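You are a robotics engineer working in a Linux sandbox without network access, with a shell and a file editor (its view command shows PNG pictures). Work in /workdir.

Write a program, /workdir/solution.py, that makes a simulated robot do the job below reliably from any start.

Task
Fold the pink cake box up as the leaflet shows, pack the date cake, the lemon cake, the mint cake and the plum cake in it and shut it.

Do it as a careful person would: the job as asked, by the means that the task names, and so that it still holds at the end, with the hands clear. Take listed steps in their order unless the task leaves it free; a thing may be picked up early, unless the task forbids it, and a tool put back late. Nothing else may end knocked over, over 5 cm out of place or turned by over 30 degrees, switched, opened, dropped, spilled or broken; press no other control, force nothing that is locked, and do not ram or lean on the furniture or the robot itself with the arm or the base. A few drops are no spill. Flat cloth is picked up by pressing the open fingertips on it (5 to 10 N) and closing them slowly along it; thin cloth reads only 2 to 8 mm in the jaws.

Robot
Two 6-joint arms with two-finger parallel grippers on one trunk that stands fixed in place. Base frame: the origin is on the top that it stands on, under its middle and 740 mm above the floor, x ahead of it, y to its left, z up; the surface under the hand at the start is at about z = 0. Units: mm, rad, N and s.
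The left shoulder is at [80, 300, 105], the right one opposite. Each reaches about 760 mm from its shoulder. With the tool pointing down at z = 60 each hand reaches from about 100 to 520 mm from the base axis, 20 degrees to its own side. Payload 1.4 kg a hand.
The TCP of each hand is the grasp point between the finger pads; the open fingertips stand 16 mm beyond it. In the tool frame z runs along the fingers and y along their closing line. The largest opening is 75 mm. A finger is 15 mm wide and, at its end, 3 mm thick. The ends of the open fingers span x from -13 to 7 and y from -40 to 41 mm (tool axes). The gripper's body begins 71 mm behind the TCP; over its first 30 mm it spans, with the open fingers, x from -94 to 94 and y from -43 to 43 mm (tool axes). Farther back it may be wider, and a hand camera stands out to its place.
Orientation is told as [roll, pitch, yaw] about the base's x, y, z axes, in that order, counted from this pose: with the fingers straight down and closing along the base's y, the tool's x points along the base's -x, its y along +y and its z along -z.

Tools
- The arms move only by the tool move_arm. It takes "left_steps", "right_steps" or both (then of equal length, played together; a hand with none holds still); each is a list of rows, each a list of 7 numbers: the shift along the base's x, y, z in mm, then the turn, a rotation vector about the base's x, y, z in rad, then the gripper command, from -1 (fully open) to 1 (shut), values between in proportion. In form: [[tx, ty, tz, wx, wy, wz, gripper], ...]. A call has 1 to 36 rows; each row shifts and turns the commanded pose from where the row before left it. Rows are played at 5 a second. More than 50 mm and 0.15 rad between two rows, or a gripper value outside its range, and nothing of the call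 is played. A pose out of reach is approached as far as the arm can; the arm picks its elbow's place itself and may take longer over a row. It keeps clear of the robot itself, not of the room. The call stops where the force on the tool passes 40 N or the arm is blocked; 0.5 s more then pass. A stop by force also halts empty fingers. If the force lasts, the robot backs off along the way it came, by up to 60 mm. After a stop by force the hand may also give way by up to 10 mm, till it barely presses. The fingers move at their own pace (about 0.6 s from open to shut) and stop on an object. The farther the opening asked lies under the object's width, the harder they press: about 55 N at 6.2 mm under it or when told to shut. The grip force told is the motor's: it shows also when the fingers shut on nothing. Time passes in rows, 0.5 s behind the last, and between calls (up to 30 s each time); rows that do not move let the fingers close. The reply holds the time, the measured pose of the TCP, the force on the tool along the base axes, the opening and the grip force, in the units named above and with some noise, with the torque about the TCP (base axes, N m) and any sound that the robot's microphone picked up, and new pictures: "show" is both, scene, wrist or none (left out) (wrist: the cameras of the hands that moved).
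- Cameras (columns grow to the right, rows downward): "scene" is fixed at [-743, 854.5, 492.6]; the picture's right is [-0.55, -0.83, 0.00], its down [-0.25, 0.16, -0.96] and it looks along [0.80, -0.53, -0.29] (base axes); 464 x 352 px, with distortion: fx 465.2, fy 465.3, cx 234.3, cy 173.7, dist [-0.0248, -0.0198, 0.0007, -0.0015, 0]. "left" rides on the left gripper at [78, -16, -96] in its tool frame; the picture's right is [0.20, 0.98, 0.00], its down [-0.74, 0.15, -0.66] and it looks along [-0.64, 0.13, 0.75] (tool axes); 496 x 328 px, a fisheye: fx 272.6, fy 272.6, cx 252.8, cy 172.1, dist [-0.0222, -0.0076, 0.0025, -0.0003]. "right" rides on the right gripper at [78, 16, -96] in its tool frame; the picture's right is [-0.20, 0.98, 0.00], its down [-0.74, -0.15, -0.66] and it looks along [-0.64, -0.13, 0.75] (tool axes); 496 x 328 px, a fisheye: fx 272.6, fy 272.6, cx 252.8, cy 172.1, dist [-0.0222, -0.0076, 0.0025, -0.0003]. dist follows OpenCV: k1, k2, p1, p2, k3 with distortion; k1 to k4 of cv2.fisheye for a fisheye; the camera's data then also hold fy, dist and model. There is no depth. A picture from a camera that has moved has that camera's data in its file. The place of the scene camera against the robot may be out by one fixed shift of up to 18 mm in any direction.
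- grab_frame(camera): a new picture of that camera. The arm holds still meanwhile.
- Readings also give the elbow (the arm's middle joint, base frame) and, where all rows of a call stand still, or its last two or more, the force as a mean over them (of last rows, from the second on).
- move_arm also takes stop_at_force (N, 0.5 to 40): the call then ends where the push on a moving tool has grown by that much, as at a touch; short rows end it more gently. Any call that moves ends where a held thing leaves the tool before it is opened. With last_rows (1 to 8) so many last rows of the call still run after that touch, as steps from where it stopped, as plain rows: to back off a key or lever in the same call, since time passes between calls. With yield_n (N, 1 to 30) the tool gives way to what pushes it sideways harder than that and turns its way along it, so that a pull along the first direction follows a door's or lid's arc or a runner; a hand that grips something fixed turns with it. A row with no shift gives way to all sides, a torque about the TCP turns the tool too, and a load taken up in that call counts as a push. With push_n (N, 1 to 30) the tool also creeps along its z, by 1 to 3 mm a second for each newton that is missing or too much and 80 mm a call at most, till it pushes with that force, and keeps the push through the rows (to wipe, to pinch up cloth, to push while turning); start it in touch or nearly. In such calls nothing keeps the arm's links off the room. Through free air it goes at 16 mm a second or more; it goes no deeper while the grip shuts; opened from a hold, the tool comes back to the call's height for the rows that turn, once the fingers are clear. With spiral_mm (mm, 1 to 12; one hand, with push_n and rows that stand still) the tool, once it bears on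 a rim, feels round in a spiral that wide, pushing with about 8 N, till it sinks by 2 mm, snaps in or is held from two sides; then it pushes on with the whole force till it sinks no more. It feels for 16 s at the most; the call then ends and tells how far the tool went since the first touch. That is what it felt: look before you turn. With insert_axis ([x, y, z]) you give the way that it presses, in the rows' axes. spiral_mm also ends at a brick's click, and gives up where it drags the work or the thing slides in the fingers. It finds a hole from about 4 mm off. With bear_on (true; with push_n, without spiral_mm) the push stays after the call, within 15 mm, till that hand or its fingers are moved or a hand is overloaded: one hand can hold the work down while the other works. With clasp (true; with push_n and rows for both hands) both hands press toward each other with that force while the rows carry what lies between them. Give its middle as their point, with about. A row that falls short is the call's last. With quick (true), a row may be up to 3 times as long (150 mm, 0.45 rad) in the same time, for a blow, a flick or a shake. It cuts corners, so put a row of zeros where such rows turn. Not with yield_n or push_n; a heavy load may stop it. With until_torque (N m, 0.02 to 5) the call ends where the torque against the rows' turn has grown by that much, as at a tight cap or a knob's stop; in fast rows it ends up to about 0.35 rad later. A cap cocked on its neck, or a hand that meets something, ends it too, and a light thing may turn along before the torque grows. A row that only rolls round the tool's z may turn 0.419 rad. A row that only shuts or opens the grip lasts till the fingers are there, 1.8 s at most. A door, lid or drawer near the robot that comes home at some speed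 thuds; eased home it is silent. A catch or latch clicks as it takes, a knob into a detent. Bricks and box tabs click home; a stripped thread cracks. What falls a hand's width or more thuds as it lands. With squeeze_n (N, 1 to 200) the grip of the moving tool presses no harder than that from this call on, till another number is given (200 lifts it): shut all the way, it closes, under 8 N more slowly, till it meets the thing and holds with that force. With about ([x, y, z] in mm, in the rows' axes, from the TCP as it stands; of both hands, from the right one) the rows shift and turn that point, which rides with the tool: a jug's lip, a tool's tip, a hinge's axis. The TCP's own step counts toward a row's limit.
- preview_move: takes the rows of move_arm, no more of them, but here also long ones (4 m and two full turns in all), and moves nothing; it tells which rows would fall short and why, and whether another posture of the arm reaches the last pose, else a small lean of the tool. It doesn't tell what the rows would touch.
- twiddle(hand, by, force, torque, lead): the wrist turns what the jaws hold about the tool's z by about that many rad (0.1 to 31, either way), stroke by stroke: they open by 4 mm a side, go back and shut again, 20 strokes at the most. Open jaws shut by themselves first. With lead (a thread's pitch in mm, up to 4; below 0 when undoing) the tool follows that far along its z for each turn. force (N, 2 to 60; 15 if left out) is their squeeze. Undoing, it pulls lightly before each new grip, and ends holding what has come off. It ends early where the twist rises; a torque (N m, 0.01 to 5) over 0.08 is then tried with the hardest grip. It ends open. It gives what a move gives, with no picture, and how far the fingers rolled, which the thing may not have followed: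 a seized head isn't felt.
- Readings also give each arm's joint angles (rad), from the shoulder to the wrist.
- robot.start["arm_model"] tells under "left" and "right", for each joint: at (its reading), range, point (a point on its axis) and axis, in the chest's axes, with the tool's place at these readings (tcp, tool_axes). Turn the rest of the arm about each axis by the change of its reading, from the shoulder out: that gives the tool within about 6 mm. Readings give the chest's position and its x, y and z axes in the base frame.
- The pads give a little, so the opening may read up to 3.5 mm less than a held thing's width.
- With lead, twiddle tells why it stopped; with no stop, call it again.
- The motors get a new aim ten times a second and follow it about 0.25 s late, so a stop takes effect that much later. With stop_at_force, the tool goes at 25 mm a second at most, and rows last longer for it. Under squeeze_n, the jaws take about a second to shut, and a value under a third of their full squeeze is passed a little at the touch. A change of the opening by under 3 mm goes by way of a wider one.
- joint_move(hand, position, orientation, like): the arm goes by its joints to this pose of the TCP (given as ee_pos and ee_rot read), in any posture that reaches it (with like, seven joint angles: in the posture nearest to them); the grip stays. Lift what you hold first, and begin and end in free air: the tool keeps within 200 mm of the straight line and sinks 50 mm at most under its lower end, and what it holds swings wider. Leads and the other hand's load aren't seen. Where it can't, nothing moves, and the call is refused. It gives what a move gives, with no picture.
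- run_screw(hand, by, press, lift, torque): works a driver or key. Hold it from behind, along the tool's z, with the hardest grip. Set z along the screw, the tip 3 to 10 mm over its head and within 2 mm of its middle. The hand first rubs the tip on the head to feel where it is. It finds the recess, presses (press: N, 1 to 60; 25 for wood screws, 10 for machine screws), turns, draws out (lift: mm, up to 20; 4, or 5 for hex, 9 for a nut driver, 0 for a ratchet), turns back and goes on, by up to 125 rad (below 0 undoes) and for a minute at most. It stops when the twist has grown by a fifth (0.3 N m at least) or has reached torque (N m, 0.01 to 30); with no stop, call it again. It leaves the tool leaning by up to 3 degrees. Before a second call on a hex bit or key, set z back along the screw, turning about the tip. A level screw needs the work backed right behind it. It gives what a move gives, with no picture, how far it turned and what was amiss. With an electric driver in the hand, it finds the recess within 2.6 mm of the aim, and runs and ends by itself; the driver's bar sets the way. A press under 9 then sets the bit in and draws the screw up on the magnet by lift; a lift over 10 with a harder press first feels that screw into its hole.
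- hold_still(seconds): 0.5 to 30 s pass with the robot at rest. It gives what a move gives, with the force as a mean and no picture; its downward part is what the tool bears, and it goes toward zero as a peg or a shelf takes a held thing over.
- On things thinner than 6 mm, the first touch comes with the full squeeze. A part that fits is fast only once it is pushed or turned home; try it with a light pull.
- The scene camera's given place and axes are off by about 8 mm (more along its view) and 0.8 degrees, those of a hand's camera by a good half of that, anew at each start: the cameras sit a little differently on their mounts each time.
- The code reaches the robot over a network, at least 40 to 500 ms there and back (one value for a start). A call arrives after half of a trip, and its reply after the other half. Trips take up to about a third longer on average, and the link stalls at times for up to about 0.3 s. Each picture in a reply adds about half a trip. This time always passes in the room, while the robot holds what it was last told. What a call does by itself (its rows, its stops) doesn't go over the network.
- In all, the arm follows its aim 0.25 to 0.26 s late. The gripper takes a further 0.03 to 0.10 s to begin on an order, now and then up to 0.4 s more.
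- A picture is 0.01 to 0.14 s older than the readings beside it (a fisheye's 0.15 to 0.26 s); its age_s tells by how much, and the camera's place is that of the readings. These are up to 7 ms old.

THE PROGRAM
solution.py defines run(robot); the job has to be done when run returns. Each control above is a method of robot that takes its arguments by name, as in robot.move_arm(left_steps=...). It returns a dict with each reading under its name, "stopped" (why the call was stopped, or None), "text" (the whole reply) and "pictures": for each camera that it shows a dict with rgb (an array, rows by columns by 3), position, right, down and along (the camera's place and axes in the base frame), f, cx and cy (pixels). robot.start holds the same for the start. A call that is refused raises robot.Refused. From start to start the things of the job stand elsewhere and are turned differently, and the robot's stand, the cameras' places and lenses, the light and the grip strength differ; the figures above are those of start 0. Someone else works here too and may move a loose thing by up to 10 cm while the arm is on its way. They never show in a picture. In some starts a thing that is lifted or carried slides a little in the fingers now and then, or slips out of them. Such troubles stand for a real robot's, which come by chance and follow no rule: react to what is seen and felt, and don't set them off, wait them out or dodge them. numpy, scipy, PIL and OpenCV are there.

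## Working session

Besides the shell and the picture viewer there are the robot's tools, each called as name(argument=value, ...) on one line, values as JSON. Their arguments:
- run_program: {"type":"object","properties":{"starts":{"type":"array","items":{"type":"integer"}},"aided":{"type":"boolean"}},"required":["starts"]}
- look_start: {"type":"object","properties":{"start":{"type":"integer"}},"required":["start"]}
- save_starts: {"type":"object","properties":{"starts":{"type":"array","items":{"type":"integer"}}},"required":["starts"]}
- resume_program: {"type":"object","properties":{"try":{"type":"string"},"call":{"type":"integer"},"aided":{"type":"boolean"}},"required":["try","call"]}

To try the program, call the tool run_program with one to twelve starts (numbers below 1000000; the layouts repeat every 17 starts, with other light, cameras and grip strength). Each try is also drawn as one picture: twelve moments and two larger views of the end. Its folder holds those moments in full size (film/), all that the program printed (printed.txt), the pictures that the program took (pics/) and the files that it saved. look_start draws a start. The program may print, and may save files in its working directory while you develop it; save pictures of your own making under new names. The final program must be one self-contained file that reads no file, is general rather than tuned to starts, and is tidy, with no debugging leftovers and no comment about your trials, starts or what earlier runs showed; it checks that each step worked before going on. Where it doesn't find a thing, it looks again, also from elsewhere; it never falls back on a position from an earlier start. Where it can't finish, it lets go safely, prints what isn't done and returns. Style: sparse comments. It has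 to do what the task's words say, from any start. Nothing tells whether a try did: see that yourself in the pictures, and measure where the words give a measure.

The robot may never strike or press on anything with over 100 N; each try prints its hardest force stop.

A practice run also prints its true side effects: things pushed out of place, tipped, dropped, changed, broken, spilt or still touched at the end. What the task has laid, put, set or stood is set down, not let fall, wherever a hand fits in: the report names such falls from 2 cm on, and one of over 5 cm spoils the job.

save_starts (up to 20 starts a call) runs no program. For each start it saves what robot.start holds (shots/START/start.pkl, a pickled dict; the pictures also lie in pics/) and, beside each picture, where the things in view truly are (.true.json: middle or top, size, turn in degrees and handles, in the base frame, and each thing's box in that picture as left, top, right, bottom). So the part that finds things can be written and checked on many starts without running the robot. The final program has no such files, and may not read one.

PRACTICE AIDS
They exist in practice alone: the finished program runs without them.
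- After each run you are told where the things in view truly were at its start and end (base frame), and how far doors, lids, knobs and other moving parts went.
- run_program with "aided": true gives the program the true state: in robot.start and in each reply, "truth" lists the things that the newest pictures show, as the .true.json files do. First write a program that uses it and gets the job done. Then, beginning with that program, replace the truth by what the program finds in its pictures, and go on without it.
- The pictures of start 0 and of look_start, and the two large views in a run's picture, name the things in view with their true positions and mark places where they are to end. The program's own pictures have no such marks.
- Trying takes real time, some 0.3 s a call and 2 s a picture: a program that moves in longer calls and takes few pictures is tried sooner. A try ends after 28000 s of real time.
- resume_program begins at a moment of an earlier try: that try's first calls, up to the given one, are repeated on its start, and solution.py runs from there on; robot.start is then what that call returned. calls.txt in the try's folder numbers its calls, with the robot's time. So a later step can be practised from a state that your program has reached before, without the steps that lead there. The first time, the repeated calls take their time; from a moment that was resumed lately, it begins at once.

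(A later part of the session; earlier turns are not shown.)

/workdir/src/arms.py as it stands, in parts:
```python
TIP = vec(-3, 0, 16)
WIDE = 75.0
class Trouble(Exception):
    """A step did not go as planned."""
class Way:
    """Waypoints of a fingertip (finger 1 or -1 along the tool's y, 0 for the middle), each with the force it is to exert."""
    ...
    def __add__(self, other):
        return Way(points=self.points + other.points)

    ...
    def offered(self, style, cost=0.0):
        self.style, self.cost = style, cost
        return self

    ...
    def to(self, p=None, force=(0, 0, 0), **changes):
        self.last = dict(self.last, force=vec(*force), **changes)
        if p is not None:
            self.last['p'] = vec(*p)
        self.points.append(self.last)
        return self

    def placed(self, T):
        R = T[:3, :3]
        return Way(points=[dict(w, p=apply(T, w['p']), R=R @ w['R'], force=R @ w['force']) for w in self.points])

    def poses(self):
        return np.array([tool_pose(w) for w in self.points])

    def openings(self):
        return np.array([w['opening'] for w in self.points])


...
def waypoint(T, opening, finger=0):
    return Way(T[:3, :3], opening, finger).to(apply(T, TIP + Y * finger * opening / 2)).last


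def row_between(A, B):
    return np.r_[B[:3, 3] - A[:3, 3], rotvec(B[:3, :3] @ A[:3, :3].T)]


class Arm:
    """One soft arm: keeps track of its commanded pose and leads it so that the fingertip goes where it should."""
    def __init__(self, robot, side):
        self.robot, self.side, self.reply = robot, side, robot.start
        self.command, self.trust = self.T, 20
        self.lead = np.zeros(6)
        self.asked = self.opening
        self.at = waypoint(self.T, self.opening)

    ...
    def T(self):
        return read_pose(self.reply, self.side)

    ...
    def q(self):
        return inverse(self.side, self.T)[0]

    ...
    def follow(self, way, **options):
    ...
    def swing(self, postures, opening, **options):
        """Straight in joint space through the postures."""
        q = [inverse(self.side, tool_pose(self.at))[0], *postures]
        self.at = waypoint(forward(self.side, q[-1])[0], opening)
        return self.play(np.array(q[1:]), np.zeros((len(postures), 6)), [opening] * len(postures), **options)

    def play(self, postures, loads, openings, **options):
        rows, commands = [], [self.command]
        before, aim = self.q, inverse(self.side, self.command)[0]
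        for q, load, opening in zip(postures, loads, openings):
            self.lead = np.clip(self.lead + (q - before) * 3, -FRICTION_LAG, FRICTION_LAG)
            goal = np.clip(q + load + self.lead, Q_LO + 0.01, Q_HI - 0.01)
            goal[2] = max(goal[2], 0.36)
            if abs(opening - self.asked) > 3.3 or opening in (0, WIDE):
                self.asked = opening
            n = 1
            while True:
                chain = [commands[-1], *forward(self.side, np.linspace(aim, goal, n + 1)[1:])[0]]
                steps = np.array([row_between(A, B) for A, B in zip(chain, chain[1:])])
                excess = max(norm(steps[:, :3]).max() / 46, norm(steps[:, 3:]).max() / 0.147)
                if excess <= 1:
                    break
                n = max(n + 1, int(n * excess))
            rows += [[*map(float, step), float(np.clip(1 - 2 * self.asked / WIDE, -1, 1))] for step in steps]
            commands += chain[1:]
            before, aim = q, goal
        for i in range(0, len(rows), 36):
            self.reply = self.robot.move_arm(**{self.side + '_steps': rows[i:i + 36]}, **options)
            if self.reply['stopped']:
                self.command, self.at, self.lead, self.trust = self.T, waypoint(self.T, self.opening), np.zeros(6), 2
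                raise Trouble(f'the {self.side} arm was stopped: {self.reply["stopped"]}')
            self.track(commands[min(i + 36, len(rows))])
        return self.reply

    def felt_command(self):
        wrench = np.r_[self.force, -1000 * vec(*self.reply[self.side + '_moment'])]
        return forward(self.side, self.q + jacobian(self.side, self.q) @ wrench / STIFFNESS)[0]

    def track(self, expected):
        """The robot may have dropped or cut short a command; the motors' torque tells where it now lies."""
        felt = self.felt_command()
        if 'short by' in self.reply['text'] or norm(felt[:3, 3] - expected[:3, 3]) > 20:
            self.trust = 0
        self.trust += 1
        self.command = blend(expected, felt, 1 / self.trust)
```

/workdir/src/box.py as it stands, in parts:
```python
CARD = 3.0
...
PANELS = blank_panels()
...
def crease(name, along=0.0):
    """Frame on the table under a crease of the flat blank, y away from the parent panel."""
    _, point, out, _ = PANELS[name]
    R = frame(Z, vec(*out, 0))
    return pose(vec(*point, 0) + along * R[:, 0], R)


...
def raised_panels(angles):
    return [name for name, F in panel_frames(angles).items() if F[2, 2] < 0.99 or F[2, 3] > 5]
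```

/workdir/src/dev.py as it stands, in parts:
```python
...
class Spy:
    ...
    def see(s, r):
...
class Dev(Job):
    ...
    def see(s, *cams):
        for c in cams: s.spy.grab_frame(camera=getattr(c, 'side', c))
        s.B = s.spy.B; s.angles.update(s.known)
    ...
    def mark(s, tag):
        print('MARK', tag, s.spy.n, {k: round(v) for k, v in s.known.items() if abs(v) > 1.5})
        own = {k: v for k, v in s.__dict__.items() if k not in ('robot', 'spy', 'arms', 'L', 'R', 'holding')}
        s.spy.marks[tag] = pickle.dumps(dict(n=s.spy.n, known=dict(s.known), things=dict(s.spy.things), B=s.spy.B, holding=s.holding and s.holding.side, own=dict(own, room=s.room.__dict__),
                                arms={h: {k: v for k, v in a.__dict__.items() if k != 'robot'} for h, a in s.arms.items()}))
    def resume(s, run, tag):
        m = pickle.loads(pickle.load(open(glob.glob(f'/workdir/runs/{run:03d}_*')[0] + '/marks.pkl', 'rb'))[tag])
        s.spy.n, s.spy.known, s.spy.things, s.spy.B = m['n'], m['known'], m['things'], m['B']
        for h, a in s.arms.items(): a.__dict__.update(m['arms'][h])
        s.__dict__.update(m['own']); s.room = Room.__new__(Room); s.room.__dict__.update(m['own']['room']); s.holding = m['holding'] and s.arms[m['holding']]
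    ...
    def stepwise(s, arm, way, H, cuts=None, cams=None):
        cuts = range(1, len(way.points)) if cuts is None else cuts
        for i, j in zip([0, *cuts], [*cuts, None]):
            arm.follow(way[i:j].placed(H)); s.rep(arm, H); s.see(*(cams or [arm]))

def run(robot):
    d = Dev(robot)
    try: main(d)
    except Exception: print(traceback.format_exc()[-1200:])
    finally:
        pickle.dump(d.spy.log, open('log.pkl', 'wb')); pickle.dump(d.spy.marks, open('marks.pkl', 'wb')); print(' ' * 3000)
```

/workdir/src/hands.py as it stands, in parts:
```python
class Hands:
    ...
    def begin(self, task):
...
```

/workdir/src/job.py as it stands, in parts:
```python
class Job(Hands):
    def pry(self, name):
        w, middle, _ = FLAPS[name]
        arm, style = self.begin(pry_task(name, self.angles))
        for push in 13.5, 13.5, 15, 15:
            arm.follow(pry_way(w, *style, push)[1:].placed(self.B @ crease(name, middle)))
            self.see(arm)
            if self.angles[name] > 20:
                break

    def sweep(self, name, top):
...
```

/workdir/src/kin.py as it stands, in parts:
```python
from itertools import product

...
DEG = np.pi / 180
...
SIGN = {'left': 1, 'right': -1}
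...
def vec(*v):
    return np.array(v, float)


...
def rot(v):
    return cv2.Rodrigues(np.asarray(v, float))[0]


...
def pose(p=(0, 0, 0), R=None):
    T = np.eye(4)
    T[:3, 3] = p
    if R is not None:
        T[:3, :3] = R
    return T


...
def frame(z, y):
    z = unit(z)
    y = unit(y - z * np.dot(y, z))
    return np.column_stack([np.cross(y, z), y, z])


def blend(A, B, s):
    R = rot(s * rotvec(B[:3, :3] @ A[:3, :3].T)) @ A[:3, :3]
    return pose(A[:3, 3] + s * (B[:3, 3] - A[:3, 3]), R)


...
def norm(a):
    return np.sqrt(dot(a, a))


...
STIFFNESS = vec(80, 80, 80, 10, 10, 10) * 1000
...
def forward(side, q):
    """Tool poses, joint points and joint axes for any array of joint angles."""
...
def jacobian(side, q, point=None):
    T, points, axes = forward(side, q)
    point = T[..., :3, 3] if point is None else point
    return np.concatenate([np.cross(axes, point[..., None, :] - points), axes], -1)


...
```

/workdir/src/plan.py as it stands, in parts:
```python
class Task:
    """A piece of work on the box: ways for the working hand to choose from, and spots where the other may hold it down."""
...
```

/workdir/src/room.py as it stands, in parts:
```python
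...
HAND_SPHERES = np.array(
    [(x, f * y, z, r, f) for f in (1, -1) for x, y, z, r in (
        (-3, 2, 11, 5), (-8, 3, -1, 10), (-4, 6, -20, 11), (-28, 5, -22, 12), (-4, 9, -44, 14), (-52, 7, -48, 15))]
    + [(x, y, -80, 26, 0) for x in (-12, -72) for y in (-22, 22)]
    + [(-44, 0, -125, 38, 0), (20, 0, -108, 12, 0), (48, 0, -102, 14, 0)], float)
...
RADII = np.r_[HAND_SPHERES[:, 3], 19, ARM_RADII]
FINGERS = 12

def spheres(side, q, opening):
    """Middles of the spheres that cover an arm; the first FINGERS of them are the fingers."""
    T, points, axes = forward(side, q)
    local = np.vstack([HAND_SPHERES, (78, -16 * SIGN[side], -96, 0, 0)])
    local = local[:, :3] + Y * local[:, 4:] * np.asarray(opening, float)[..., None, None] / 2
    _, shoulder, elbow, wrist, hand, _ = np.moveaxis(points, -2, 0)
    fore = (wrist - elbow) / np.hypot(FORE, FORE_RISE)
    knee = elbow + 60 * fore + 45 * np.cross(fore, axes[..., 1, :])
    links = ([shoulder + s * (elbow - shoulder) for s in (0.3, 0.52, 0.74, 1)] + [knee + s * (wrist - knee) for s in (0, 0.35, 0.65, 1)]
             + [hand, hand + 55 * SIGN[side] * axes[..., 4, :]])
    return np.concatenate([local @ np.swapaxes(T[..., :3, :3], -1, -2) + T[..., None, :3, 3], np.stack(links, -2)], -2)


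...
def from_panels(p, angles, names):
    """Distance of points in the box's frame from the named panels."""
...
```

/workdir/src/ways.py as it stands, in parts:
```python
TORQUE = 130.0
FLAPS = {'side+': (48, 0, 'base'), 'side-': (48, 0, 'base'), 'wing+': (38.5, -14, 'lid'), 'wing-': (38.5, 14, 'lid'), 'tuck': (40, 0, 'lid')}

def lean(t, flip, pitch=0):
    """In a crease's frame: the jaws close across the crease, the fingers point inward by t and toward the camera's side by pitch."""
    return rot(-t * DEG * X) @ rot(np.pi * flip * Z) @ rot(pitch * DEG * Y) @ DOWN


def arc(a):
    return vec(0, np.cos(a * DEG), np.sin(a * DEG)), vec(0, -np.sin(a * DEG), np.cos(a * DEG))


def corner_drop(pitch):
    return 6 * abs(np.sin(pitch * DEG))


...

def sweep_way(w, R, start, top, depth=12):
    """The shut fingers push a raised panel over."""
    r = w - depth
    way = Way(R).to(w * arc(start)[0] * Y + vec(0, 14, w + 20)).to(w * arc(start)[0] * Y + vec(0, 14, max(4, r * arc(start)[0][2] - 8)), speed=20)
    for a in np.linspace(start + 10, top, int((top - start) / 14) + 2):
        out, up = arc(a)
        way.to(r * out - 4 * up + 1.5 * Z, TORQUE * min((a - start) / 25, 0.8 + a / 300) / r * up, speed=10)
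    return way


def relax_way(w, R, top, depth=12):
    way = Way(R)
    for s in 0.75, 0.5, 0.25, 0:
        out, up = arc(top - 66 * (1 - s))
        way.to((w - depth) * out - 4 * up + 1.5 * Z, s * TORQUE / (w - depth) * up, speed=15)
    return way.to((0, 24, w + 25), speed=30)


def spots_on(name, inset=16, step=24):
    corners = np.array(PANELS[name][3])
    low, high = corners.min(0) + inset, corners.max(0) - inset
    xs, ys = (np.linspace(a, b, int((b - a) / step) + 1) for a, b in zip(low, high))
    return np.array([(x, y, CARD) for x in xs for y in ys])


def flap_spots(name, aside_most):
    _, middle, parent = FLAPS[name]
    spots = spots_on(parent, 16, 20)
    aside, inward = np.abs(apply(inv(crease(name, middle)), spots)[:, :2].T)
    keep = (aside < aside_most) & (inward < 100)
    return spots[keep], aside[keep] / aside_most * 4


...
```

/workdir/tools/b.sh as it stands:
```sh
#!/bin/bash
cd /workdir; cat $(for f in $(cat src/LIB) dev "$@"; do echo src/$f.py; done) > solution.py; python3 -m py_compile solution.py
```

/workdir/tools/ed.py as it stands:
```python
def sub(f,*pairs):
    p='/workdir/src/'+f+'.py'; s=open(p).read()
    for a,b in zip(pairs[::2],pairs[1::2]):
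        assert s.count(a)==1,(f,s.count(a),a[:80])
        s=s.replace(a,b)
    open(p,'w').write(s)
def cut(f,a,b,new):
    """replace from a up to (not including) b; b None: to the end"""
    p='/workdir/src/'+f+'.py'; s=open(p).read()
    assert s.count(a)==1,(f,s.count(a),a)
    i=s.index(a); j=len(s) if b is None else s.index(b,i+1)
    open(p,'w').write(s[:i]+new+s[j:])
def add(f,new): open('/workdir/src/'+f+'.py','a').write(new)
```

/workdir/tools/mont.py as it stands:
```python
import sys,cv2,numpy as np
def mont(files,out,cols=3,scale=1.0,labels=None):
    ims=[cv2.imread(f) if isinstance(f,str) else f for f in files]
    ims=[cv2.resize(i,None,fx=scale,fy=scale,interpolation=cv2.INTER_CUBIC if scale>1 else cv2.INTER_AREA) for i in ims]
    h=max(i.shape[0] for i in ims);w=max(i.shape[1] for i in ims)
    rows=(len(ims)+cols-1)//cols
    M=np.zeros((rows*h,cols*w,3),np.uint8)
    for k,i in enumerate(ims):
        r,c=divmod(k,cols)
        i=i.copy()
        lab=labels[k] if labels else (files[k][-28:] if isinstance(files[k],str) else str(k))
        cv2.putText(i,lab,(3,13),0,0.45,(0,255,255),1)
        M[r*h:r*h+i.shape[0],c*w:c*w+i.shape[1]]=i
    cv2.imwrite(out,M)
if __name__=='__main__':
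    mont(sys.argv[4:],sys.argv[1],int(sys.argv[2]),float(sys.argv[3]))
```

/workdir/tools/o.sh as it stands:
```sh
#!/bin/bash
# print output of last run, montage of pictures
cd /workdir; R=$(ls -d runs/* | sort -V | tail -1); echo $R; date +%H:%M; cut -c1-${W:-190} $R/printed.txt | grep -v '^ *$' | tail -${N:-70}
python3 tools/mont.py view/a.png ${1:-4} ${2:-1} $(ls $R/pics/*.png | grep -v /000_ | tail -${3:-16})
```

```bash
cd /workdir && cat > /tmp/e.py <<'E'
exec(open('tools/ed.py').read())
cut('arms','        for i in range(0, len(rows), 36):',None,'''        for i in range(0, len(rows), 36):
            start = self.T
            self.reply = self.robot.move_arm(**{self.side + '_steps': rows[i:i + 36]}, **options)
            refusal = re.search(r'row (\\d+): (the arm would meet[^;]*); short by ([\\d.]+) mm', self.reply['text'])
            if self.reply['stopped'] or refusal:
                self.command, self.at, self.lead = self.T, waypoint(self.T, self.opening), np.zeros(6)
                if not self.reply['stopped']:
                    k = i + int(refusal[1])
                    self.command = blend(commands[k], commands[k - 1], min(float(refusal[3]) / (norm(vec(*rows[k - 1][:3])) + 0.1), 1))
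                raise Trouble(f'the {self.side} arm was stopped: {self.reply["stopped"] or refusal[2]}')
            self.track(commands[i], commands[min(i + 36, len(rows))], start)
        return self.reply

    def track(self, first, last, start):
        """The robot may have dropped a loaded command before the call; the motors' torque tells."""
        wrench = np.r_[self.force, -1000 * vec(*self.reply[self.side + '_moment'])]
        felt = forward(self.side, self.q + jacobian(self.side, self.q) @ wrench / STIFFNESS)[0][:3, 3]
        dropped = pose(last[:3, 3] - first[:3, 3] + start[:3, 3], last[:3, :3] @ first[:3, :3].T @ start[:3, :3])
        self.command = dropped if norm(felt - last[:3, 3]) > 25 + norm(felt - dropped[:3, 3]) else last

    def regain(self):
        """In free air the readings tell where the command lies."""
        self.command = forward(self.side, self.q + self.lead)[0]
''')
sub('arms',"        self.command, self.trust = self.T, 20\n","        self.command = self.T\n",
"        return self.play(np.array(q[1:]), np.zeros((len(postures), 6)), [opening] * len(postures), **options)\n",
"        self.play(np.array(q[1:]), np.zeros((len(postures), 6)), [opening] * len(postures), **options)\n        self.regain()\n")
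sub('kin','from itertools','import re\nfrom itertools')
cut('ways','def sweep_way(','def relax_way','''def sweep_way(w, R, start, top, depth=12):
    """The shut fingers push a raised panel over."""
    def behind(a):
        out, up = arc(max(a, 85))
        return np.maximum(w * arc(a)[0] - depth * out - 4 * up + 1.5 * Z, (0, -w, 5))

    way = Way(R).to(behind(start) * Y + vec(0, 12, w + 20)).to(behind(start) + 12 * Y, speed=20)
    for a in np.linspace(start + 10, top, int((top - start) / 14) + 2):
        way.to(behind(a), TORQUE * min((a - start) / 25, 0.8 + a / 300) / (w - depth) * arc(max(a, 70))[1], speed=10)
    return way


''')
add('ways','''

def ear_way(name, flip, pitch, start, top=152, r=36):
    """The inner finger leads an ear round; in the end the other finger backs the side, and the jaws bend the ear beyond its place."""
    sx, sy = 1 if name[0] == 'f' else -1, 1 if name[-1] == '+' else -1
    R = crease('side' + name[-1])[:3, :3] @ lean(0, flip, pitch)

    def finger(a):
        c, s = np.cos(a * DEG), np.sin(a * DEG)
        return vec(sx * (83 + r * c + np.interp(a, [0, 15, 165, 180], [0, 10, 10, 0])), sy * (81.5 - r * s + np.interp(a, [60, 120], [9, -2])), 27)

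    first = finger(start) + 22 * vec(sx * np.sin(start * DEG), sy * np.cos(start * DEG), 0)
    way = Way(R, 50, 2 * flip - 1).to(first + 55 * Z).to(first, speed=20)
    for a in np.linspace(start + 10, top, int((top - start) / 16) + 2):
        p = finger(a)
        push = TORQUE / r * min((a - start) / 25, 1) * vec(-sx * np.sin(a * DEG), -sy * max(np.cos(a * DEG), 0), 0)
        way.to(p, push, opening=max(84 - sy * p[1] + np.interp(a, [90, 130], [22, 2]), np.interp(a, [90, 110], [50, 0])), speed=10)
    p = finger(top)
    return way, Way(R, 70, 0).to((p[0], sy * 66, 30), speed=10).to((p[0] + 28 * sx, sy * 66, 32)).to((p[0] + 28 * sx, sy * 66, 85), speed=25)


def ear_task(name, angles):
    ways = [Way.__add__(*ear_way(name, flip, pitch, angles[name])).offered((flip, pitch), abs(pitch) / 10) for flip in (0, 1) for pitch in (0, 15, 30, -15, -30)]
    spots = spots_on('base', 30, 22)
    hinge = vec(*PANELS[name][1], CARD)
    return Task(ways, [angles, dict(angles, **{name: 140})], spots, -16 * Z, norm(spots - hinge) / 40)


def roll_way(flip, pitch, front, bend, depth=12):
    """The inner finger raises the front wall by the inner wall and leads that over and down; the other finger backs the front wall."""
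    def contact(front, bend):
        out, up = arc(max(front + bend, 85))
        edge = 1.5 * Z + 47.5 * arc(front)[0] + 7.5 * arc(front + bend / 2)[0] + 45.5 * arc(front + bend)[0]
        p = edge - depth * out - 2 * up + np.interp(front + bend, [120, 200], [3, 0]) * Y + corner_drop(pitch) * Z
        return np.maximum(p, (0, -99, 6)), TORQUE / (45.5 - depth) * arc(max(front + bend, 70))[1]

    first = contact(front, bend)[0] + 14 * Y
    way = Way(lean(15, flip, pitch), 0, 2 * flip - 1).to(first + 50 * Z).to(first, speed=20)
    for a, b in (15, 52), (30, 58), (45, 60), (60, 60), (75, 62), (88, 66), (92, 84), (92, 102), (91, 120), (90, 135), (90, 150), (90, 165):
        if a > front + 5:
            p, force = contact(a, b)
            way.to(p, force * (1, b < 95, 1) - (a > 80) * Y, R=lean(np.interp(b, [102, 160], [15, 0]), flip, pitch), speed=12,
                   opening=np.interp(a + b, [90, 130], [0, 1]) * min(WIDE, 2 - p[1] + np.interp(a + b, [140, 176, 211], [45, 20, 0])))
    return way


def roll_task(angles):
    H = crease('front')
    ways = [roll_way(flip, pitch, angles['front'], angles['top'] + angles['inner']).placed(H).offered((flip, pitch), abs(pitch) / 10)
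            for flip in (0, 1) for pitch in (0, 15, 30, -15, -30)]
    spots = spots_on('base', 30, 22)
    return Task(ways, [angles, dict(angles, front=90, top=45, inner=45)], spots, 2 * X - 15 * Z, np.abs(spots[:, 1]) / 20)
''')
sub('ways',"FLAPS = {","FLAPS = {'inner': (45.5, 0, 'base'), ","(inward < 100)","(inward < 100 + 55 * (name == 'inner'))")
add('job','''
    def fold_ear(self, name):
        arm, style = self.begin(ear_task(name, self.angles))
        for way in ear_way(name, *style, self.angles[name]):
            arm.follow(way.placed(self.B))
            self.see(arm)
''')
sub('job',"self.angles[name] > 20","self.angles[name] + self.angles['top'] * (name == 'inner') > 20")
sub('dev',"def run(robot):\n","""def watch_regain():
    old = Arm.regain
    def regain(s):
        c = s.command; old(s); print('      regain', s.side, row_between(c, s.command) * (1, 1, 1, 57, 57, 57))
    Arm.regain = regain

def run(robot):
""")
E
python3 /tmp/e.py; cat > src/t1.py <<'E'

def main(d):
    d.resume(39, 'sides'); watch_regain()
    d.sweep('side-', 134)
    for name in 'fear+', 'fear-', 'bear+', 'bear-':
        d.fold_ear(name); d.mark(name)
    d.pry('inner'); d.mark('inner')
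    arm, style = d.begin(roll_task(d.angles)); d.mark('roll')
    H = d.B @ crease('front')
    way = roll_way(*style, d.angles['front'], d.angles['top'] + d.angles['inner'])
    d.stepwise(arm, way.to(opening=10, p=(0, -9, 16)).to(shut=True), H, [4, 6, 8, 9, 10, 11, 12, 13, 14, 15])
    d.mark('rolled')
E
tools/b.sh t1
```

```text
(no output)
```

resume_program(try="039_start1", call=43, aided=true)

```text
start 1: the program ran to its end; ended at 343 s after 96 calls; force stops 0; side effects: cake box is still touched; cake box right side is still touched; picture: runs/040_start1/film.png
truly, at the start (base frame, mm): pink cake box middle [316.0, 192.0, 2.0], turned 103.0 degrees; date cake middle [674.0, 112.0, 20.0], turned 104.0 degrees; pink cake box inside top [314.0, 192.0, 3.0], turned 103.0 degrees; lemon cake middle [659.0, 201.0, 20.0], turned 100.0 degrees; mint cake middle [570.0, 185.0, 20.0], turned 104.0 degrees; plum cake middle [585.0, 97.0, 20.0], turned 92.0 degrees; pink cake box right front ear middle [402.0, 320.0, 2.0], turned to -0.0 degrees (shut 90.0, open 0.0); pink cake box front wall middle [424.0, 217.0, 2.0], turned to -0.0 degrees (shut 90.0, open 0.0); pink cake box wall top middle [451.0, 223.0, 2.0], turned to -0.0 degrees (shut 90.0, open 0.0); pink cake box inner wall middle [477.0, 230.0, 2.0], turned to 0.0 degrees (shut 90.0, open 0.0); pink cake box right side middle [292.0, 295.0, 2.0], turned to 0.0 degrees (shut 90.0, open 0.0); pink cake box left front ear middle [449.0, 115.0, 2.0], turned to -0.0 degrees (shut 90.0, open 0.0); pink cake box right back ear middle [185.0, 270.0, 2.0], turned to 0.0 degrees (shut 90.0, open 0.0); pink cake box left side middle [340.0, 89.0, 2.0], turned to 0.0 degrees (shut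 90.0, open 0.0); cake box leaflet middle [601.0, -169.0, 133.0], turned 166.0 degrees; pink cake box back wall middle [208.0, 167.0, 2.0], turned to -0.0 degrees (shut 90.0, open 0.0)
truly, at the end (base frame, mm): pink cake box middle [309.0, 138.0, 1.0], turned 101.0 degrees; date cake middle [674.0, 112.0, 20.0], turned 104.0 degrees; pink cake box inside top [307.0, 138.0, 3.0], turned 101.0 degrees; lemon cake middle [659.0, 201.0, 20.0], turned 100.0 degrees; mint cake middle [570.0, 185.0, 20.0], turned 104.0 degrees; plum cake middle [585.0, 97.0, 20.0], turned 92.0 degrees; pink cake box front wall middle [418.0, 160.0, 2.0], turned to 0.9 degrees (shut 90.0, open 0.0); pink cake box wall top middle [444.0, 165.0, 5.0], turned to 37.7 degrees (shut 90.0, open 0.0); pink cake box back wall middle [200.0, 116.0, 2.0], turned to 0.3 degrees (shut 90.0, open 0.0); pink cake box left back ear middle [219.0, 29.0, 24.0], turned to 1.0 degrees (shut 90.0, open 0.0); pink cake box left side middle [327.0, 51.0, 24.0], turned to 71.8 degrees (shut 90.0, open 0.0); pink cake box inner wall middle [464.0, 169.0, 21.0], turned to -0.2 degrees (shut 90.0, open 0.0); pink cake box right front ear middle [400.0, 257.0, 19.0], turned to 0.4 degrees (shut 90.0, open 0.0); pink cake box left front ear middle [437.0, 73.0, 24.0], turned to 0.2 degrees (shut 90.0, open 0.0); pink cake box right side middle [289.0, 234.0, 19.0], turned to 45.2 degrees (shut 90.0, open 0.0); pink cake box right back ear middle [181.0, 213.0, 18.0], turned to -0.6 degrees (shut 90.0, open 0.0)
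truly, parts that move: pink cake box right front ear turns from 90 (shut) to 0 (open) degrees: -0 at the start, -0.2 to 20.4 on the way, 0.4 at the end; pink cake box front wall turns from 90 (shut) to 0 (open) degrees: -0 at the start, -0.7 to 1.1 on the way, 0.9 at the end; pink cake box wall top turns from 90 (shut) to 0 (open) degrees: -0 at the start, -0.1 to 37.8 on the way, 37.7 at the end; pink cake box inner wall turns from 90 (shut) to 0 (open) degrees: 0 at the start, -0.5 to 1.4 on the way, -0.2 at the end; pink cake box right side turns from 90 (shut) to 0 (open) degrees: 0 at the start, 0 to 127.3 on the way, 45.2 at the end; pink cake box left front ear turns from 90 (shut) to 0 (open) degrees: -0 at the start, -0 to 4.2 on the way, 0.2 at the end; pink cake box right back ear turns from 90 (shut) to 0 (open) degrees: 0 at the start, -0.7 to 1.3 on the way, -0.6 at the end; pink cake box left side turns from 90 (shut) to 0 (open) degrees: 0 at the start, 0 to 118.9 on the way, 71.8 at the end
```

```bash
cd /workdir && N=100 W=170 tools/o.sh 5 0.7 25
```

```text
runs/040_start1
23:44
   #0 truth box (288,151,12), side-:60, side+:73
plan (288,151,12) right (array([ 0. , -0.3, -1. ]), array([ 1., -0.,  0.])) 25 hold [-30.2 -21.8   3. ] [ 0.3 -0.3 -0.9]
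      regain right [-0.1  0.2  6.2  0.5 -0.7 -0.1]
      regain left [-0.9  0.4  0.2 -0.  -0.1 -0.1]
      regain right [ 1.3  0.9  1.4  0.3 -0.4  0.1]
   #49 truth box (289,150,12)
   #52 truth side-:119
   #54 truth box (289,150,13), side-:69
plan (289,150,13) left (0, 0) 25 hold [ 11.3 -25.8   3. ] [ 0.1  0.2 -1. ]
      regain left [ 1.2  0.1 -1.7  0.1  0.5  0.2]
      regain right [-2.   0.5  0.4  0.2 -0.2  0.2]
      regain left [-0.6  1.   2.1  0.3 -0.6  0.3]
   #60 truth box (290,148,12)
   #62 truth box (288,146,13), fear+:20, side+:97
   #64 truth box (287,143,12), fear+:6, front:1, side+:74
MARK fear+ 64 {'fear+': 6, 'side+': 74, 'side-': 69}
plan (287,143,12) right (1, -30) 22 hold [-56.5  25.7   3. ] [ 0.2 -0.2 -1. ]
      regain right [ 0.3 -0.5 -2.6 -0.5 -0.1 -0.2]
      regain left [ 0.  -2.1 -0.2 -0.4 -0.1 -0.7]
      regain right [ 0.5 -0.9  2.8  0.3 -0.1  0.1]
   #70 truth box (288,143,12)
   #72 truth box (287,142,11), fear-:4, side-:109, front:-0
   #74 truth box (289,147,14), fear-:1, side-:70
MARK fear- 74 {'fear+': 6, 'side+': 74, 'side-': 70}
slide (324,127,14) left None 27 
      regain right [-0.7  1.3 -2.6  0.  -0.1  0.1]
      regain left [-0.8  0.3 -0.9  0.1 -0.4  0.2]
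   #79 truth box (306,136,13)
plan (306,136,13) left (0, 15) 18 hold [-56.5 -25.8   3. ] [ 0.1  0.2 -1. ]
      regain left [0.1 2.  0.2 0.1 0.2 0.3]
      regain right [ 0.1  1.6  3.3  0.5 -0.1  0.2]
      regain left [ 0.2 -1.7  1.  -0.2 -0.3 -0.3]
   #86 truth box (307,136,13), bear+:1, side+:108, fear+:5
   #88 truth box (307,135,13), bear+:-1, side+:76
MARK bear+ 88 {'fear+': 5, 'side+': 76, 'side-': 70}
plan (307,135,13) right (1, 0) 25 hold [56.5  0.   3. ] [ 0.  -0.4 -0.9]
      regain right [ 1.2 -3.9 -3.1 -0.5 -0.4 -0.3]
      regain left [ 0.5  0.4 -0.6  0.2  0.1 -0. ]
      regain right [-1.2  0.9  0.  -0.1  0.1 -0.1]
   #94 truth fear+:3
   #96 truth box (307,136,13), bear-:1, side-:104
   #98 truth box (305,138,11), side-:72
MARK bear- 98 {'fear+': 3, 'side+': 76, 'side-': 72}
plan (305,138,11) left (1, 30) 20 hold [-10.1   0.    3. ] [ 0.2  0.4 -0.9]
      regain left [ 0.4  0.6  0.3 -0.1  0.2  0.3]
      regain right [-0.7  1.1 -0.3 -0.5  0.4  0.2]
      regain left [ 1.   0.7  0.2  0.3 -0.4 -0.1]
   #104 truth box (307,138,11)
   #106 truth box (308,138,12), side+:64, fear+:6
   #108 truth inner:-0, top:7, side+:60, fear+:0
   #110 truth top:12
   #112 truth top:21
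MARK inner 112 {'top': 21, 'side+': 60, 'side-': 72}
plan (308,138,12) left (1, 30) 21 hold [-56.5 -25.7   3. ] [ 0.1  0.2 -1. ]
      regain right [ 2.4  0.3  2.4  0.1 -0.3 -0.3]
      regain left [-3.2 -0.5  0.9 -0.1  0.2 -0.1]
   #117 truth box (309,138,12)
MARK roll 117 {'top': 21, 'side+': 60, 'side-': 72}
   #118  tip [ 2.6 35.9 64.9] err [  2.6 -15.3  -3.2] F [ 0. -3. -1.] o 0.0 g 46.0
   #119 truth inner:-0, top:38
   #120  tip [-0.1 -5.9 76.1] err [ -0.1 -17.6  -7. ] F [ 0. -3.  0.] o 26.5 g 0.1
   #122  tip [ -2.7 -43.   64.1] err [ -2.7 -13.3 -10.8] F [ 0. -2. -1.] o 67.1 g 0.0
   #124  tip [ -3.9 -45.1  48.6] err [ -3.9  -5.9 -13.1] F [ 0. -2. -1.] o 61.0 g 0.2
   #126  tip [ -4.6 -43.2  40.8] err [-4.6 -2.8 -9.5] F [ 2. -2. -3.] o 52.0 g 0.1
   #128  tip [ -4.4 -38.   32.9] err [-4.4 -0.9 -7.2] F [ 3. -2. -3.] o 39.0 g 0.1
   #129 truth fear+:1
   #130  tip [ -3.8 -34.9  28.1] err [-3.8 -2.9 -4.5] F [ 1. -3. -4.] o 34.0 g 0.0
   #132  tip [ -3.3 -30.1  25.5] err [-3.3 -4.4 -0.4] F [ 3. -1. -6.] o 27.9 g 0.1
   #134  tip [ -2.7 -24.   24.8] err [-2.7 -6.   3.6] F [ 4. -2. -7.] o 20.0 g 0.0
   #136  tip [ -8.1 -14.1  19.4] err [-8.1 -5.1  3.4] F [ 5.  3. -8.] o 10.2 g 1.8
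   #137 truth side+:50
   #138  tip [-9.  -4.4 15.8] err [-9.   4.6 -0.2] F [ 6.  2. -7.] o 0.0 g 45.4
   #139 truth box (309,138,11), side+:45
MARK rolled 139 {'top': 38, 'side+': 45, 'side-': 72}
```

```bash
cd /workdir && python3 tools/mont.py view/a.png 4 0.9 $(ls runs/040_start1/pics/*.png | tail -28 | head -20); ls runs/040_start1/pics/*.png | wc -l
```

```text
34
```

View /workdir/view/a.png

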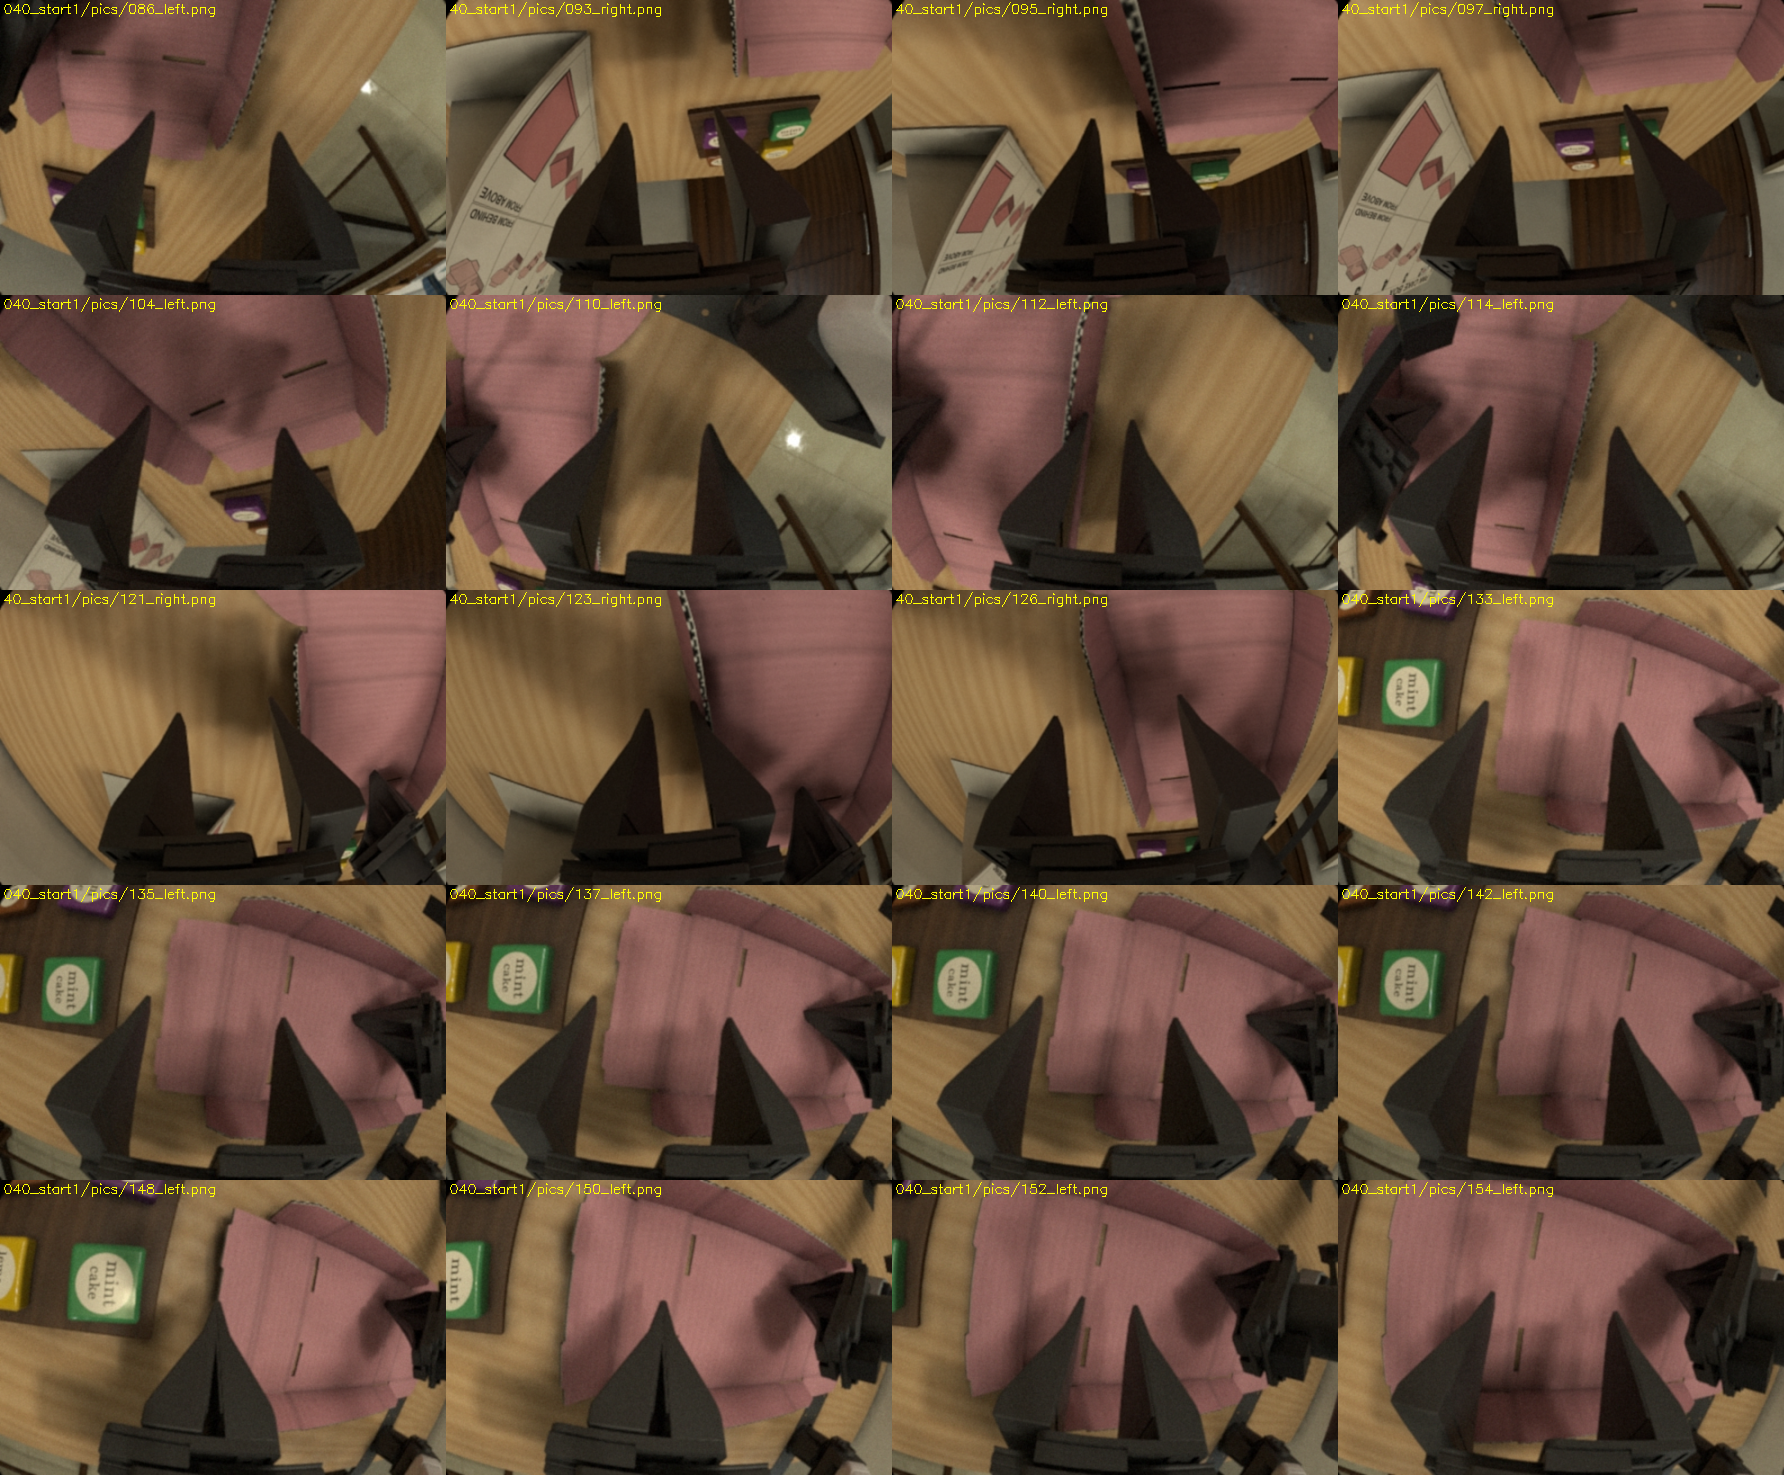

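```bash
cd /workdir && cat > /tmp/e.py <<'E'
exec(open('tools/ed.py').read())
sub('room','''    T, points, axes = forward(side, q)
    local = np.vstack([HAND_SPHERES, (78, -16 * SIGN[side], -96, 0, 0)])
    local = local[:, :3] + Y * local[:, 4:] * np.asarray(opening, float)[..., None, None] / 2
''','''    T, points, axes = forward(side, q)
''',"np.concatenate([local @ np.swapaxes(T[..., :3, :3], -1, -2) + T[..., None, :3, 3], np.stack(links, -2)], -2)","np.concatenate([hand_spheres(T, opening, SIGN[side]), np.stack(links, -2)], -2)",
'def spheres(','''def hand_spheres(T, opening, sign=0):
    local = np.vstack([HAND_SPHERES, (78, -16 * sign, -96, 0, 0)])
    local = local[:, :3] + Y * local[:, 4:] * np.asarray(opening, float)[..., None, None] / 2
    return local @ np.swapaxes(T[..., :3, :3], -1, -2) + T[..., None, :3, 3]


def spheres(''')
cut('ways','def ear_way(',None,'''def clear_ways(ways, angles, touched):
    """Those ways that keep the hand off the raised panels that it is not to touch."""
    names, kept = [name for name in raised_panels(angles) if name not in touched], []
    for way in ways:
        gap = (from_panels(hand_spheres(way.poses(), way.openings()), angles, names) - RADII[:-10]).min()
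        if gap > -2:
            kept.append(way.offered(way.style, way.cost + max(8 - gap, 0)))
    return kept


def overhang(R, direction, height):
    """How far the shut fingers stand out from their tip in a direction, up to a height above it."""
    P, r = hand_spheres(pose(-R @ TIP, R), 0)[:FINGERS], RADII[:FINGERS]
    return (P @ direction + r)[P[:, 2] < height].max()


def ear_signs(name):
    return vec(1 if name[0] == 'f' else -1, 1 if name[-1] == '+' else -1, 1)


def ear_way(name, R, start, top=152, r=44):
    """The shut fingers lead an ear round, low down, where they hardly tip the side."""
    def behind(a, gap=0):
        push = ear_signs(name) * (-np.sin(a * DEG), -np.cos(a * DEG), 0)
        point = ear_signs(name) * (83 + r * np.cos(a * DEG), 83 - r * np.sin(a * DEG), 12)
        return point - (gap + 4 + overhang(R, push, 20) / 2) * push, TORQUE / r * push

    first = behind(start, 26)[0]
    way, back = Way(R).to(first + 70 * Z).to(first, speed=20), Way(R)
    for a in np.linspace(start + 5, top, int((top - start) / 16) + 2):
        way.to(behind(a)[0], behind(a)[1] * min((a - start) / 20, 1), speed=10)
    for s in 0.3, 0.6, 1:
        back.to(behind(top - 66 * s, 10 * s)[0], behind(top - 66 * s)[1] * (1 - s), speed=15)
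    return way, back.to(back.last['p'] + 70 * Z, speed=25)


def ear_task(name, angles):
    ways, signs = [], ear_signs(name)
    for t, pitch, roll in product((8, 22), (0, 15, 35), range(0, 360, 45)):
        R = frame(-signs * (np.tan(pitch * DEG), np.tan(t * DEG), 1), rot(roll * DEG * Z) @ Y)
        bulge = max(overhang(R, signs * (-np.sin(a * DEG), -np.cos(a * DEG), 0), 42) for a in (0, 30, 60))
        if bulge < 19:
            ways.append(Way.__add__(*ear_way(name, R, angles[name])).offered(R, max(bulge - 10, 0) / 3))
    spots = spots_on('base', 30, 22)
    hinge = vec(*PANELS[name][1], CARD)
    return Task(clear_ways(ways, angles, (name, 'side' + name[-1])), [angles, dict(angles, **{name: 140})], spots, -16 * Z, norm(spots - hinge) / 40)


def front_edge(front, bend):
    """The inner wall's edge in the front crease's frame."""
    return 1.5 * Z + 47.5 * arc(front)[0] + 7.5 * arc(front + min(bend, 95))[0] + 45.5 * arc(front + bend)[0]


def lift_way(flip, pitch, front, bend, depth=20):
    """The outer finger stands the inner wall up; the jaws take it and draw the front wall up by it."""
    way, low = Way(lean(0, flip, pitch), 60, 1 - 2 * flip), corner_drop(pitch) * Z
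    first = np.maximum(front_edge(front, bend) + vec(0, 12, -depth), (0, -99, 4)) + low
    way.to(first + 60 * Z, R=lean(6, flip, pitch)).to(first, speed=20)
    for b in np.linspace(bend, 90 - front, 5)[1:]:
        way.to(np.maximum(front_edge(front, b) + vec(0, 1.5, -depth), (0, -99, 4)) + low, -2.5 * Y, speed=10)
    way.to(force=-2 * Y, opening=3, R=lean(0, flip, pitch)).to(shut=True).to().to()
    for a in np.linspace(front, 94, 7)[1:]:
        way.to(front_edge(a, 90 - a) + vec(0, 1.5, -depth) + low, TORQUE / 47 * arc(a)[1])
    release = Way(way.last['R'], 3, 2 * flip - 1).to(way.last['p'] - 3 * Y).to(opening=WIDE).to(way.last['p'] + vec(0, 8, 45), speed=15)
    return way, release


def roll_way(flip, pitch, front, bend, depth=14):
    """The inner finger leads the inner wall over and down; the other finger backs the front wall."""
    def contact(front, bend):
        out, up = arc(max(front + bend, 85))
        p = front_edge(front, bend) - depth * out - 2 * up + np.interp(front + bend, [120, 200], [3, 0]) * Y + corner_drop(pitch) * Z
        return np.maximum(p, (0, -99, 6)), TORQUE / (50 - depth) * arc(max(front + bend, 70))[1]

    first = contact(front, bend)[0] + 16 * Y
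    way = Way(lean(15, flip, pitch), 50, 2 * flip - 1).to(first + 45 * Z).to(first, speed=20)
    for a, b in (45, 40), (60, 45), (75, 50), (88, 55), (92, 70), (92, 86), (92, 102), (91, 120), (90, 135), (90, 150), (90, 165):
        if a > front + 5:
            p, force = contact(a, b)
            way.to(p, force * np.interp(b, [55, 86], [0.5, 1]) * (1, b < 95, 1) - (a > 80) * Y, R=lean(np.interp(b, [102, 160], [15, 0]), flip, pitch),
                   speed=12, opening=np.clip(2 - p[1] + np.interp(a + b, [140, 176, 211], [45, 20, 0]), 50 * (b < 90), WIDE))
    return way


def front_task(make, angles):
    H = crease('front')
    ways = [make(flip, pitch, angles['front'], angles['top'] + angles['inner']).placed(H).offered((flip, pitch), abs(pitch + 10) / 10)
            for flip in (0, 1) for pitch in (0, 15, 30, -15, -30)]
    spots = spots_on('base', 30, 22)
    return Task(clear_ways(ways, angles, ('front', 'top', 'inner', 'fear+', 'fear-')), [angles, dict(angles, front=90, top=90, inner=0)],
                spots, 2 * X - 16 * Z, np.abs(spots[:, 1]) / 20 + np.maximum(-spots[:, 0], 0) / 15)
''')
E
python3 /tmp/e.py; cat > src/t1.py <<'E'

def main(d):
    d.resume(39, 'sides')
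    d.sweep('side-', 140); d.mark('sides')
    for name in 'fear+', 'fear-', 'bear+', 'bear-':
        d.fold_ear(name); d.mark(name)
E
tools/b.sh t1
```

```text
(no output)
```

resume_program(try="039_start1", call=43, aided=true)

```text
start 1: the program ran to its end; ended at 190 s after 17 calls; force stops 0; side effects: cake box is still touched; picture: runs/041_start1/film.png
truly, at the start (base frame, mm): pink cake box middle [316.0, 192.0, 2.0], turned 103.0 degrees; date cake middle [674.0, 112.0, 20.0], turned 104.0 degrees; pink cake box inside top [314.0, 192.0, 3.0], turned 103.0 degrees; lemon cake middle [659.0, 201.0, 20.0], turned 100.0 degrees; mint cake middle [570.0, 185.0, 20.0], turned 104.0 degrees; plum cake middle [585.0, 97.0, 20.0], turned 92.0 degrees; pink cake box right front ear middle [402.0, 320.0, 2.0], turned to -0.0 degrees (shut 90.0, open 0.0); pink cake box front wall middle [424.0, 217.0, 2.0], turned to -0.0 degrees (shut 90.0, open 0.0); pink cake box wall top middle [451.0, 223.0, 2.0], turned to -0.0 degrees (shut 90.0, open 0.0); pink cake box inner wall middle [477.0, 230.0, 2.0], turned to 0.0 degrees (shut 90.0, open 0.0); pink cake box right side middle [292.0, 295.0, 2.0], turned to 0.0 degrees (shut 90.0, open 0.0); pink cake box left front ear middle [449.0, 115.0, 2.0], turned to -0.0 degrees (shut 90.0, open 0.0); pink cake box right back ear middle [185.0, 270.0, 2.0], turned to 0.0 degrees (shut 90.0, open 0.0); pink cake box left side middle [340.0, 89.0, 2.0], turned to 0.0 degrees (shut 90.0, open 0.0); cake box leaflet middle [601.0, -169.0, 133.0], turned 166.0 degrees; pink cake box back wall middle [208.0, 167.0, 2.0], turned to -0.0 degrees (shut 90.0, open 0.0)
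truly, at the end (base frame, mm): pink cake box middle [290.0, 148.0, 1.0], turned 102.0 degrees; date cake middle [674.0, 112.0, 20.0], turned 104.0 degrees; pink cake box inside top [288.0, 148.0, 3.0], turned 102.0 degrees; lemon cake middle [659.0, 201.0, 20.0], turned 100.0 degrees; mint cake middle [570.0, 185.0, 20.0], turned 104.0 degrees; plum cake middle [585.0, 97.0, 20.0], turned 92.0 degrees; pink cake box back wall middle [182.0, 124.0, 1.0], turned to 0.1 degrees (shut 90.0, open 0.0); pink cake box right front ear middle [380.0, 259.0, 25.0], turned to -0.0 degrees (shut 90.0, open 0.0); pink cake box left back ear middle [202.0, 35.0, 23.0], turned to 0.3 degrees (shut 90.0, open 0.0); pink cake box left side middle [309.0, 59.0, 24.0], turned to 66.2 degrees (shut 90.0, open 0.0); pink cake box right back ear middle [163.0, 211.0, 24.0], turned to 0.0 degrees (shut 90.0, open 0.0); pink cake box right side middle [271.0, 235.0, 25.0], turned to 73.3 degrees (shut 90.0, open 0.0); pink cake box wall top middle [425.0, 178.0, 2.0], turned to -0.0 degrees (shut 90.0, open 0.0); pink cake box front wall middle [398.0, 172.0, 2.0], turned to 0.2 degrees (shut 90.0, open 0.0); pink cake box inner wall middle [451.0, 184.0, 2.0], turned to -0.0 degrees (shut 90.0, open 0.0); pink cake box lid middle [79.0, 101.0, 2.0], turned to -0.1 degrees (shut 90.0, open 0.0)
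truly, parts that move: pink cake box right front ear turns from 90 (shut) to 0 (open) degrees: -0 at the start, -0 to -0 on the way, -0 at the end; pink cake box front wall turns from 90 (shut) to 0 (open) degrees: -0 at the start, -0 to 0.2 on the way, 0.2 at the end; pink cake box wall top turns from 90 (shut) to 0 (open) degrees: -0 at the start, -0 to -0 on the way, -0 at the end; pink cake box inner wall turns from 90 (shut) to 0 (open) degrees: 0 at the start, 0 to 0 on the way, -0 at the end; pink cake box right side turns from 90 (shut) to 0 (open) degrees: 0 at the start, 0 to 73.3 on the way, 73.3 at the end; pink cake box left front ear turns from 90 (shut) to 0 (open) degrees: -0 at the start, -0 to -0 on the way, -0 at the end; pink cake box right back ear turns from 90 (shut) to 0 (open) degrees: 0 at the start, 0 to 0 on the way, 0 at the end; pink cake box left side turns from 90 (shut) to 0 (open) degrees: 0 at the start, 0 to 114.5 on the way, 66.2 at the end
```

```bash
cd /workdir && N=100 W=170 tools/o.sh 3 0.8 12
```

```text
runs/041_start1
23:47
   #0 truth box (288,151,12), side-:60, side+:73
plan (288,151,12) right (array([ 0. , -0.3, -1. ]), array([ 1., -0.,  0.])) 25 hold [-30.2 -21.8   3. ] [ 0.3 -0.3 -0.9]
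   #49 truth box (288,150,12)
   #52 truth box (289,150,12), side-:114
   #54 truth side-:66
MARK sides 54 {'side+': 73, 'side-': 66}
plan (289,150,12) left (array([-0. , -0.1, -1. ]), array([-0.7, -0.7,  0.1])) 25 hold [-56.5   0.    3. ] [ 0.1  0.2 -1. ]
   #60 truth box (290,148,12)
Traceback (most recent call last):
  File "solution.py", line 1131, in run
    try: main(d)
         ~~~~^^^
  File "solution.py", line 1140, in main
    d.fold_ear(name); d.mark(name)
    ~~~~~~~~~~^^^^^^
  File "solution.py", line 1050, in fold_ear
    for way in ear_way(name, *style, self.angles[name]):
               ~~~~~~~^^^^^^^^^^^^^^^^^^^^^^^^^^^^^^^^^
  File "solution.py", line 866, in ear_way
    first = behind(start, 26)[0]
            ~~~~~~^^^^^^^^^^^
  File "solution.py", line 862, in behind
    push = ear_signs(name) * (-np.sin(a * DEG), -np.cos(a * DEG), 0)
           ~~~~~~~~~~~~~~~~^~~~~~~~~~~~~~~~~~~~~~~~~~~~~~~~~~~~~~~~~
ValueError: setting an array element with a sequence. The requested array has an inhomogeneous shape after 1 dimensions. The detected shape was (3,) + inhomogeneous part.
```

```bash
cd /workdir && cat > /tmp/e.py <<'E'
exec(open('tools/ed.py').read())
sub('job',"arm, style = self.begin(ear_task","arm, R = self.begin(ear_task","ear_way(name, *style,","ear_way(name, R,")
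sub('ways',"""(w - depth) * arc(max(a, 70))[1], speed=10)
    return way
""","""(w - depth) * arc(max(a, 70))[1], speed=10)
    return way.to(force=1.8 * way.last['force'])
""")
E
python3 /tmp/e.py; cat > src/t1.py <<'E'

def main(d):
    d.resume(39, 'sides')
    d.sweep('side-', 134); d.mark('sides')
    for name in 'fear+', 'fear-', 'bear+', 'bear-':
        d.fold_ear(name); d.mark(name)
E
tools/b.sh t1
```

```text
(no output)
```

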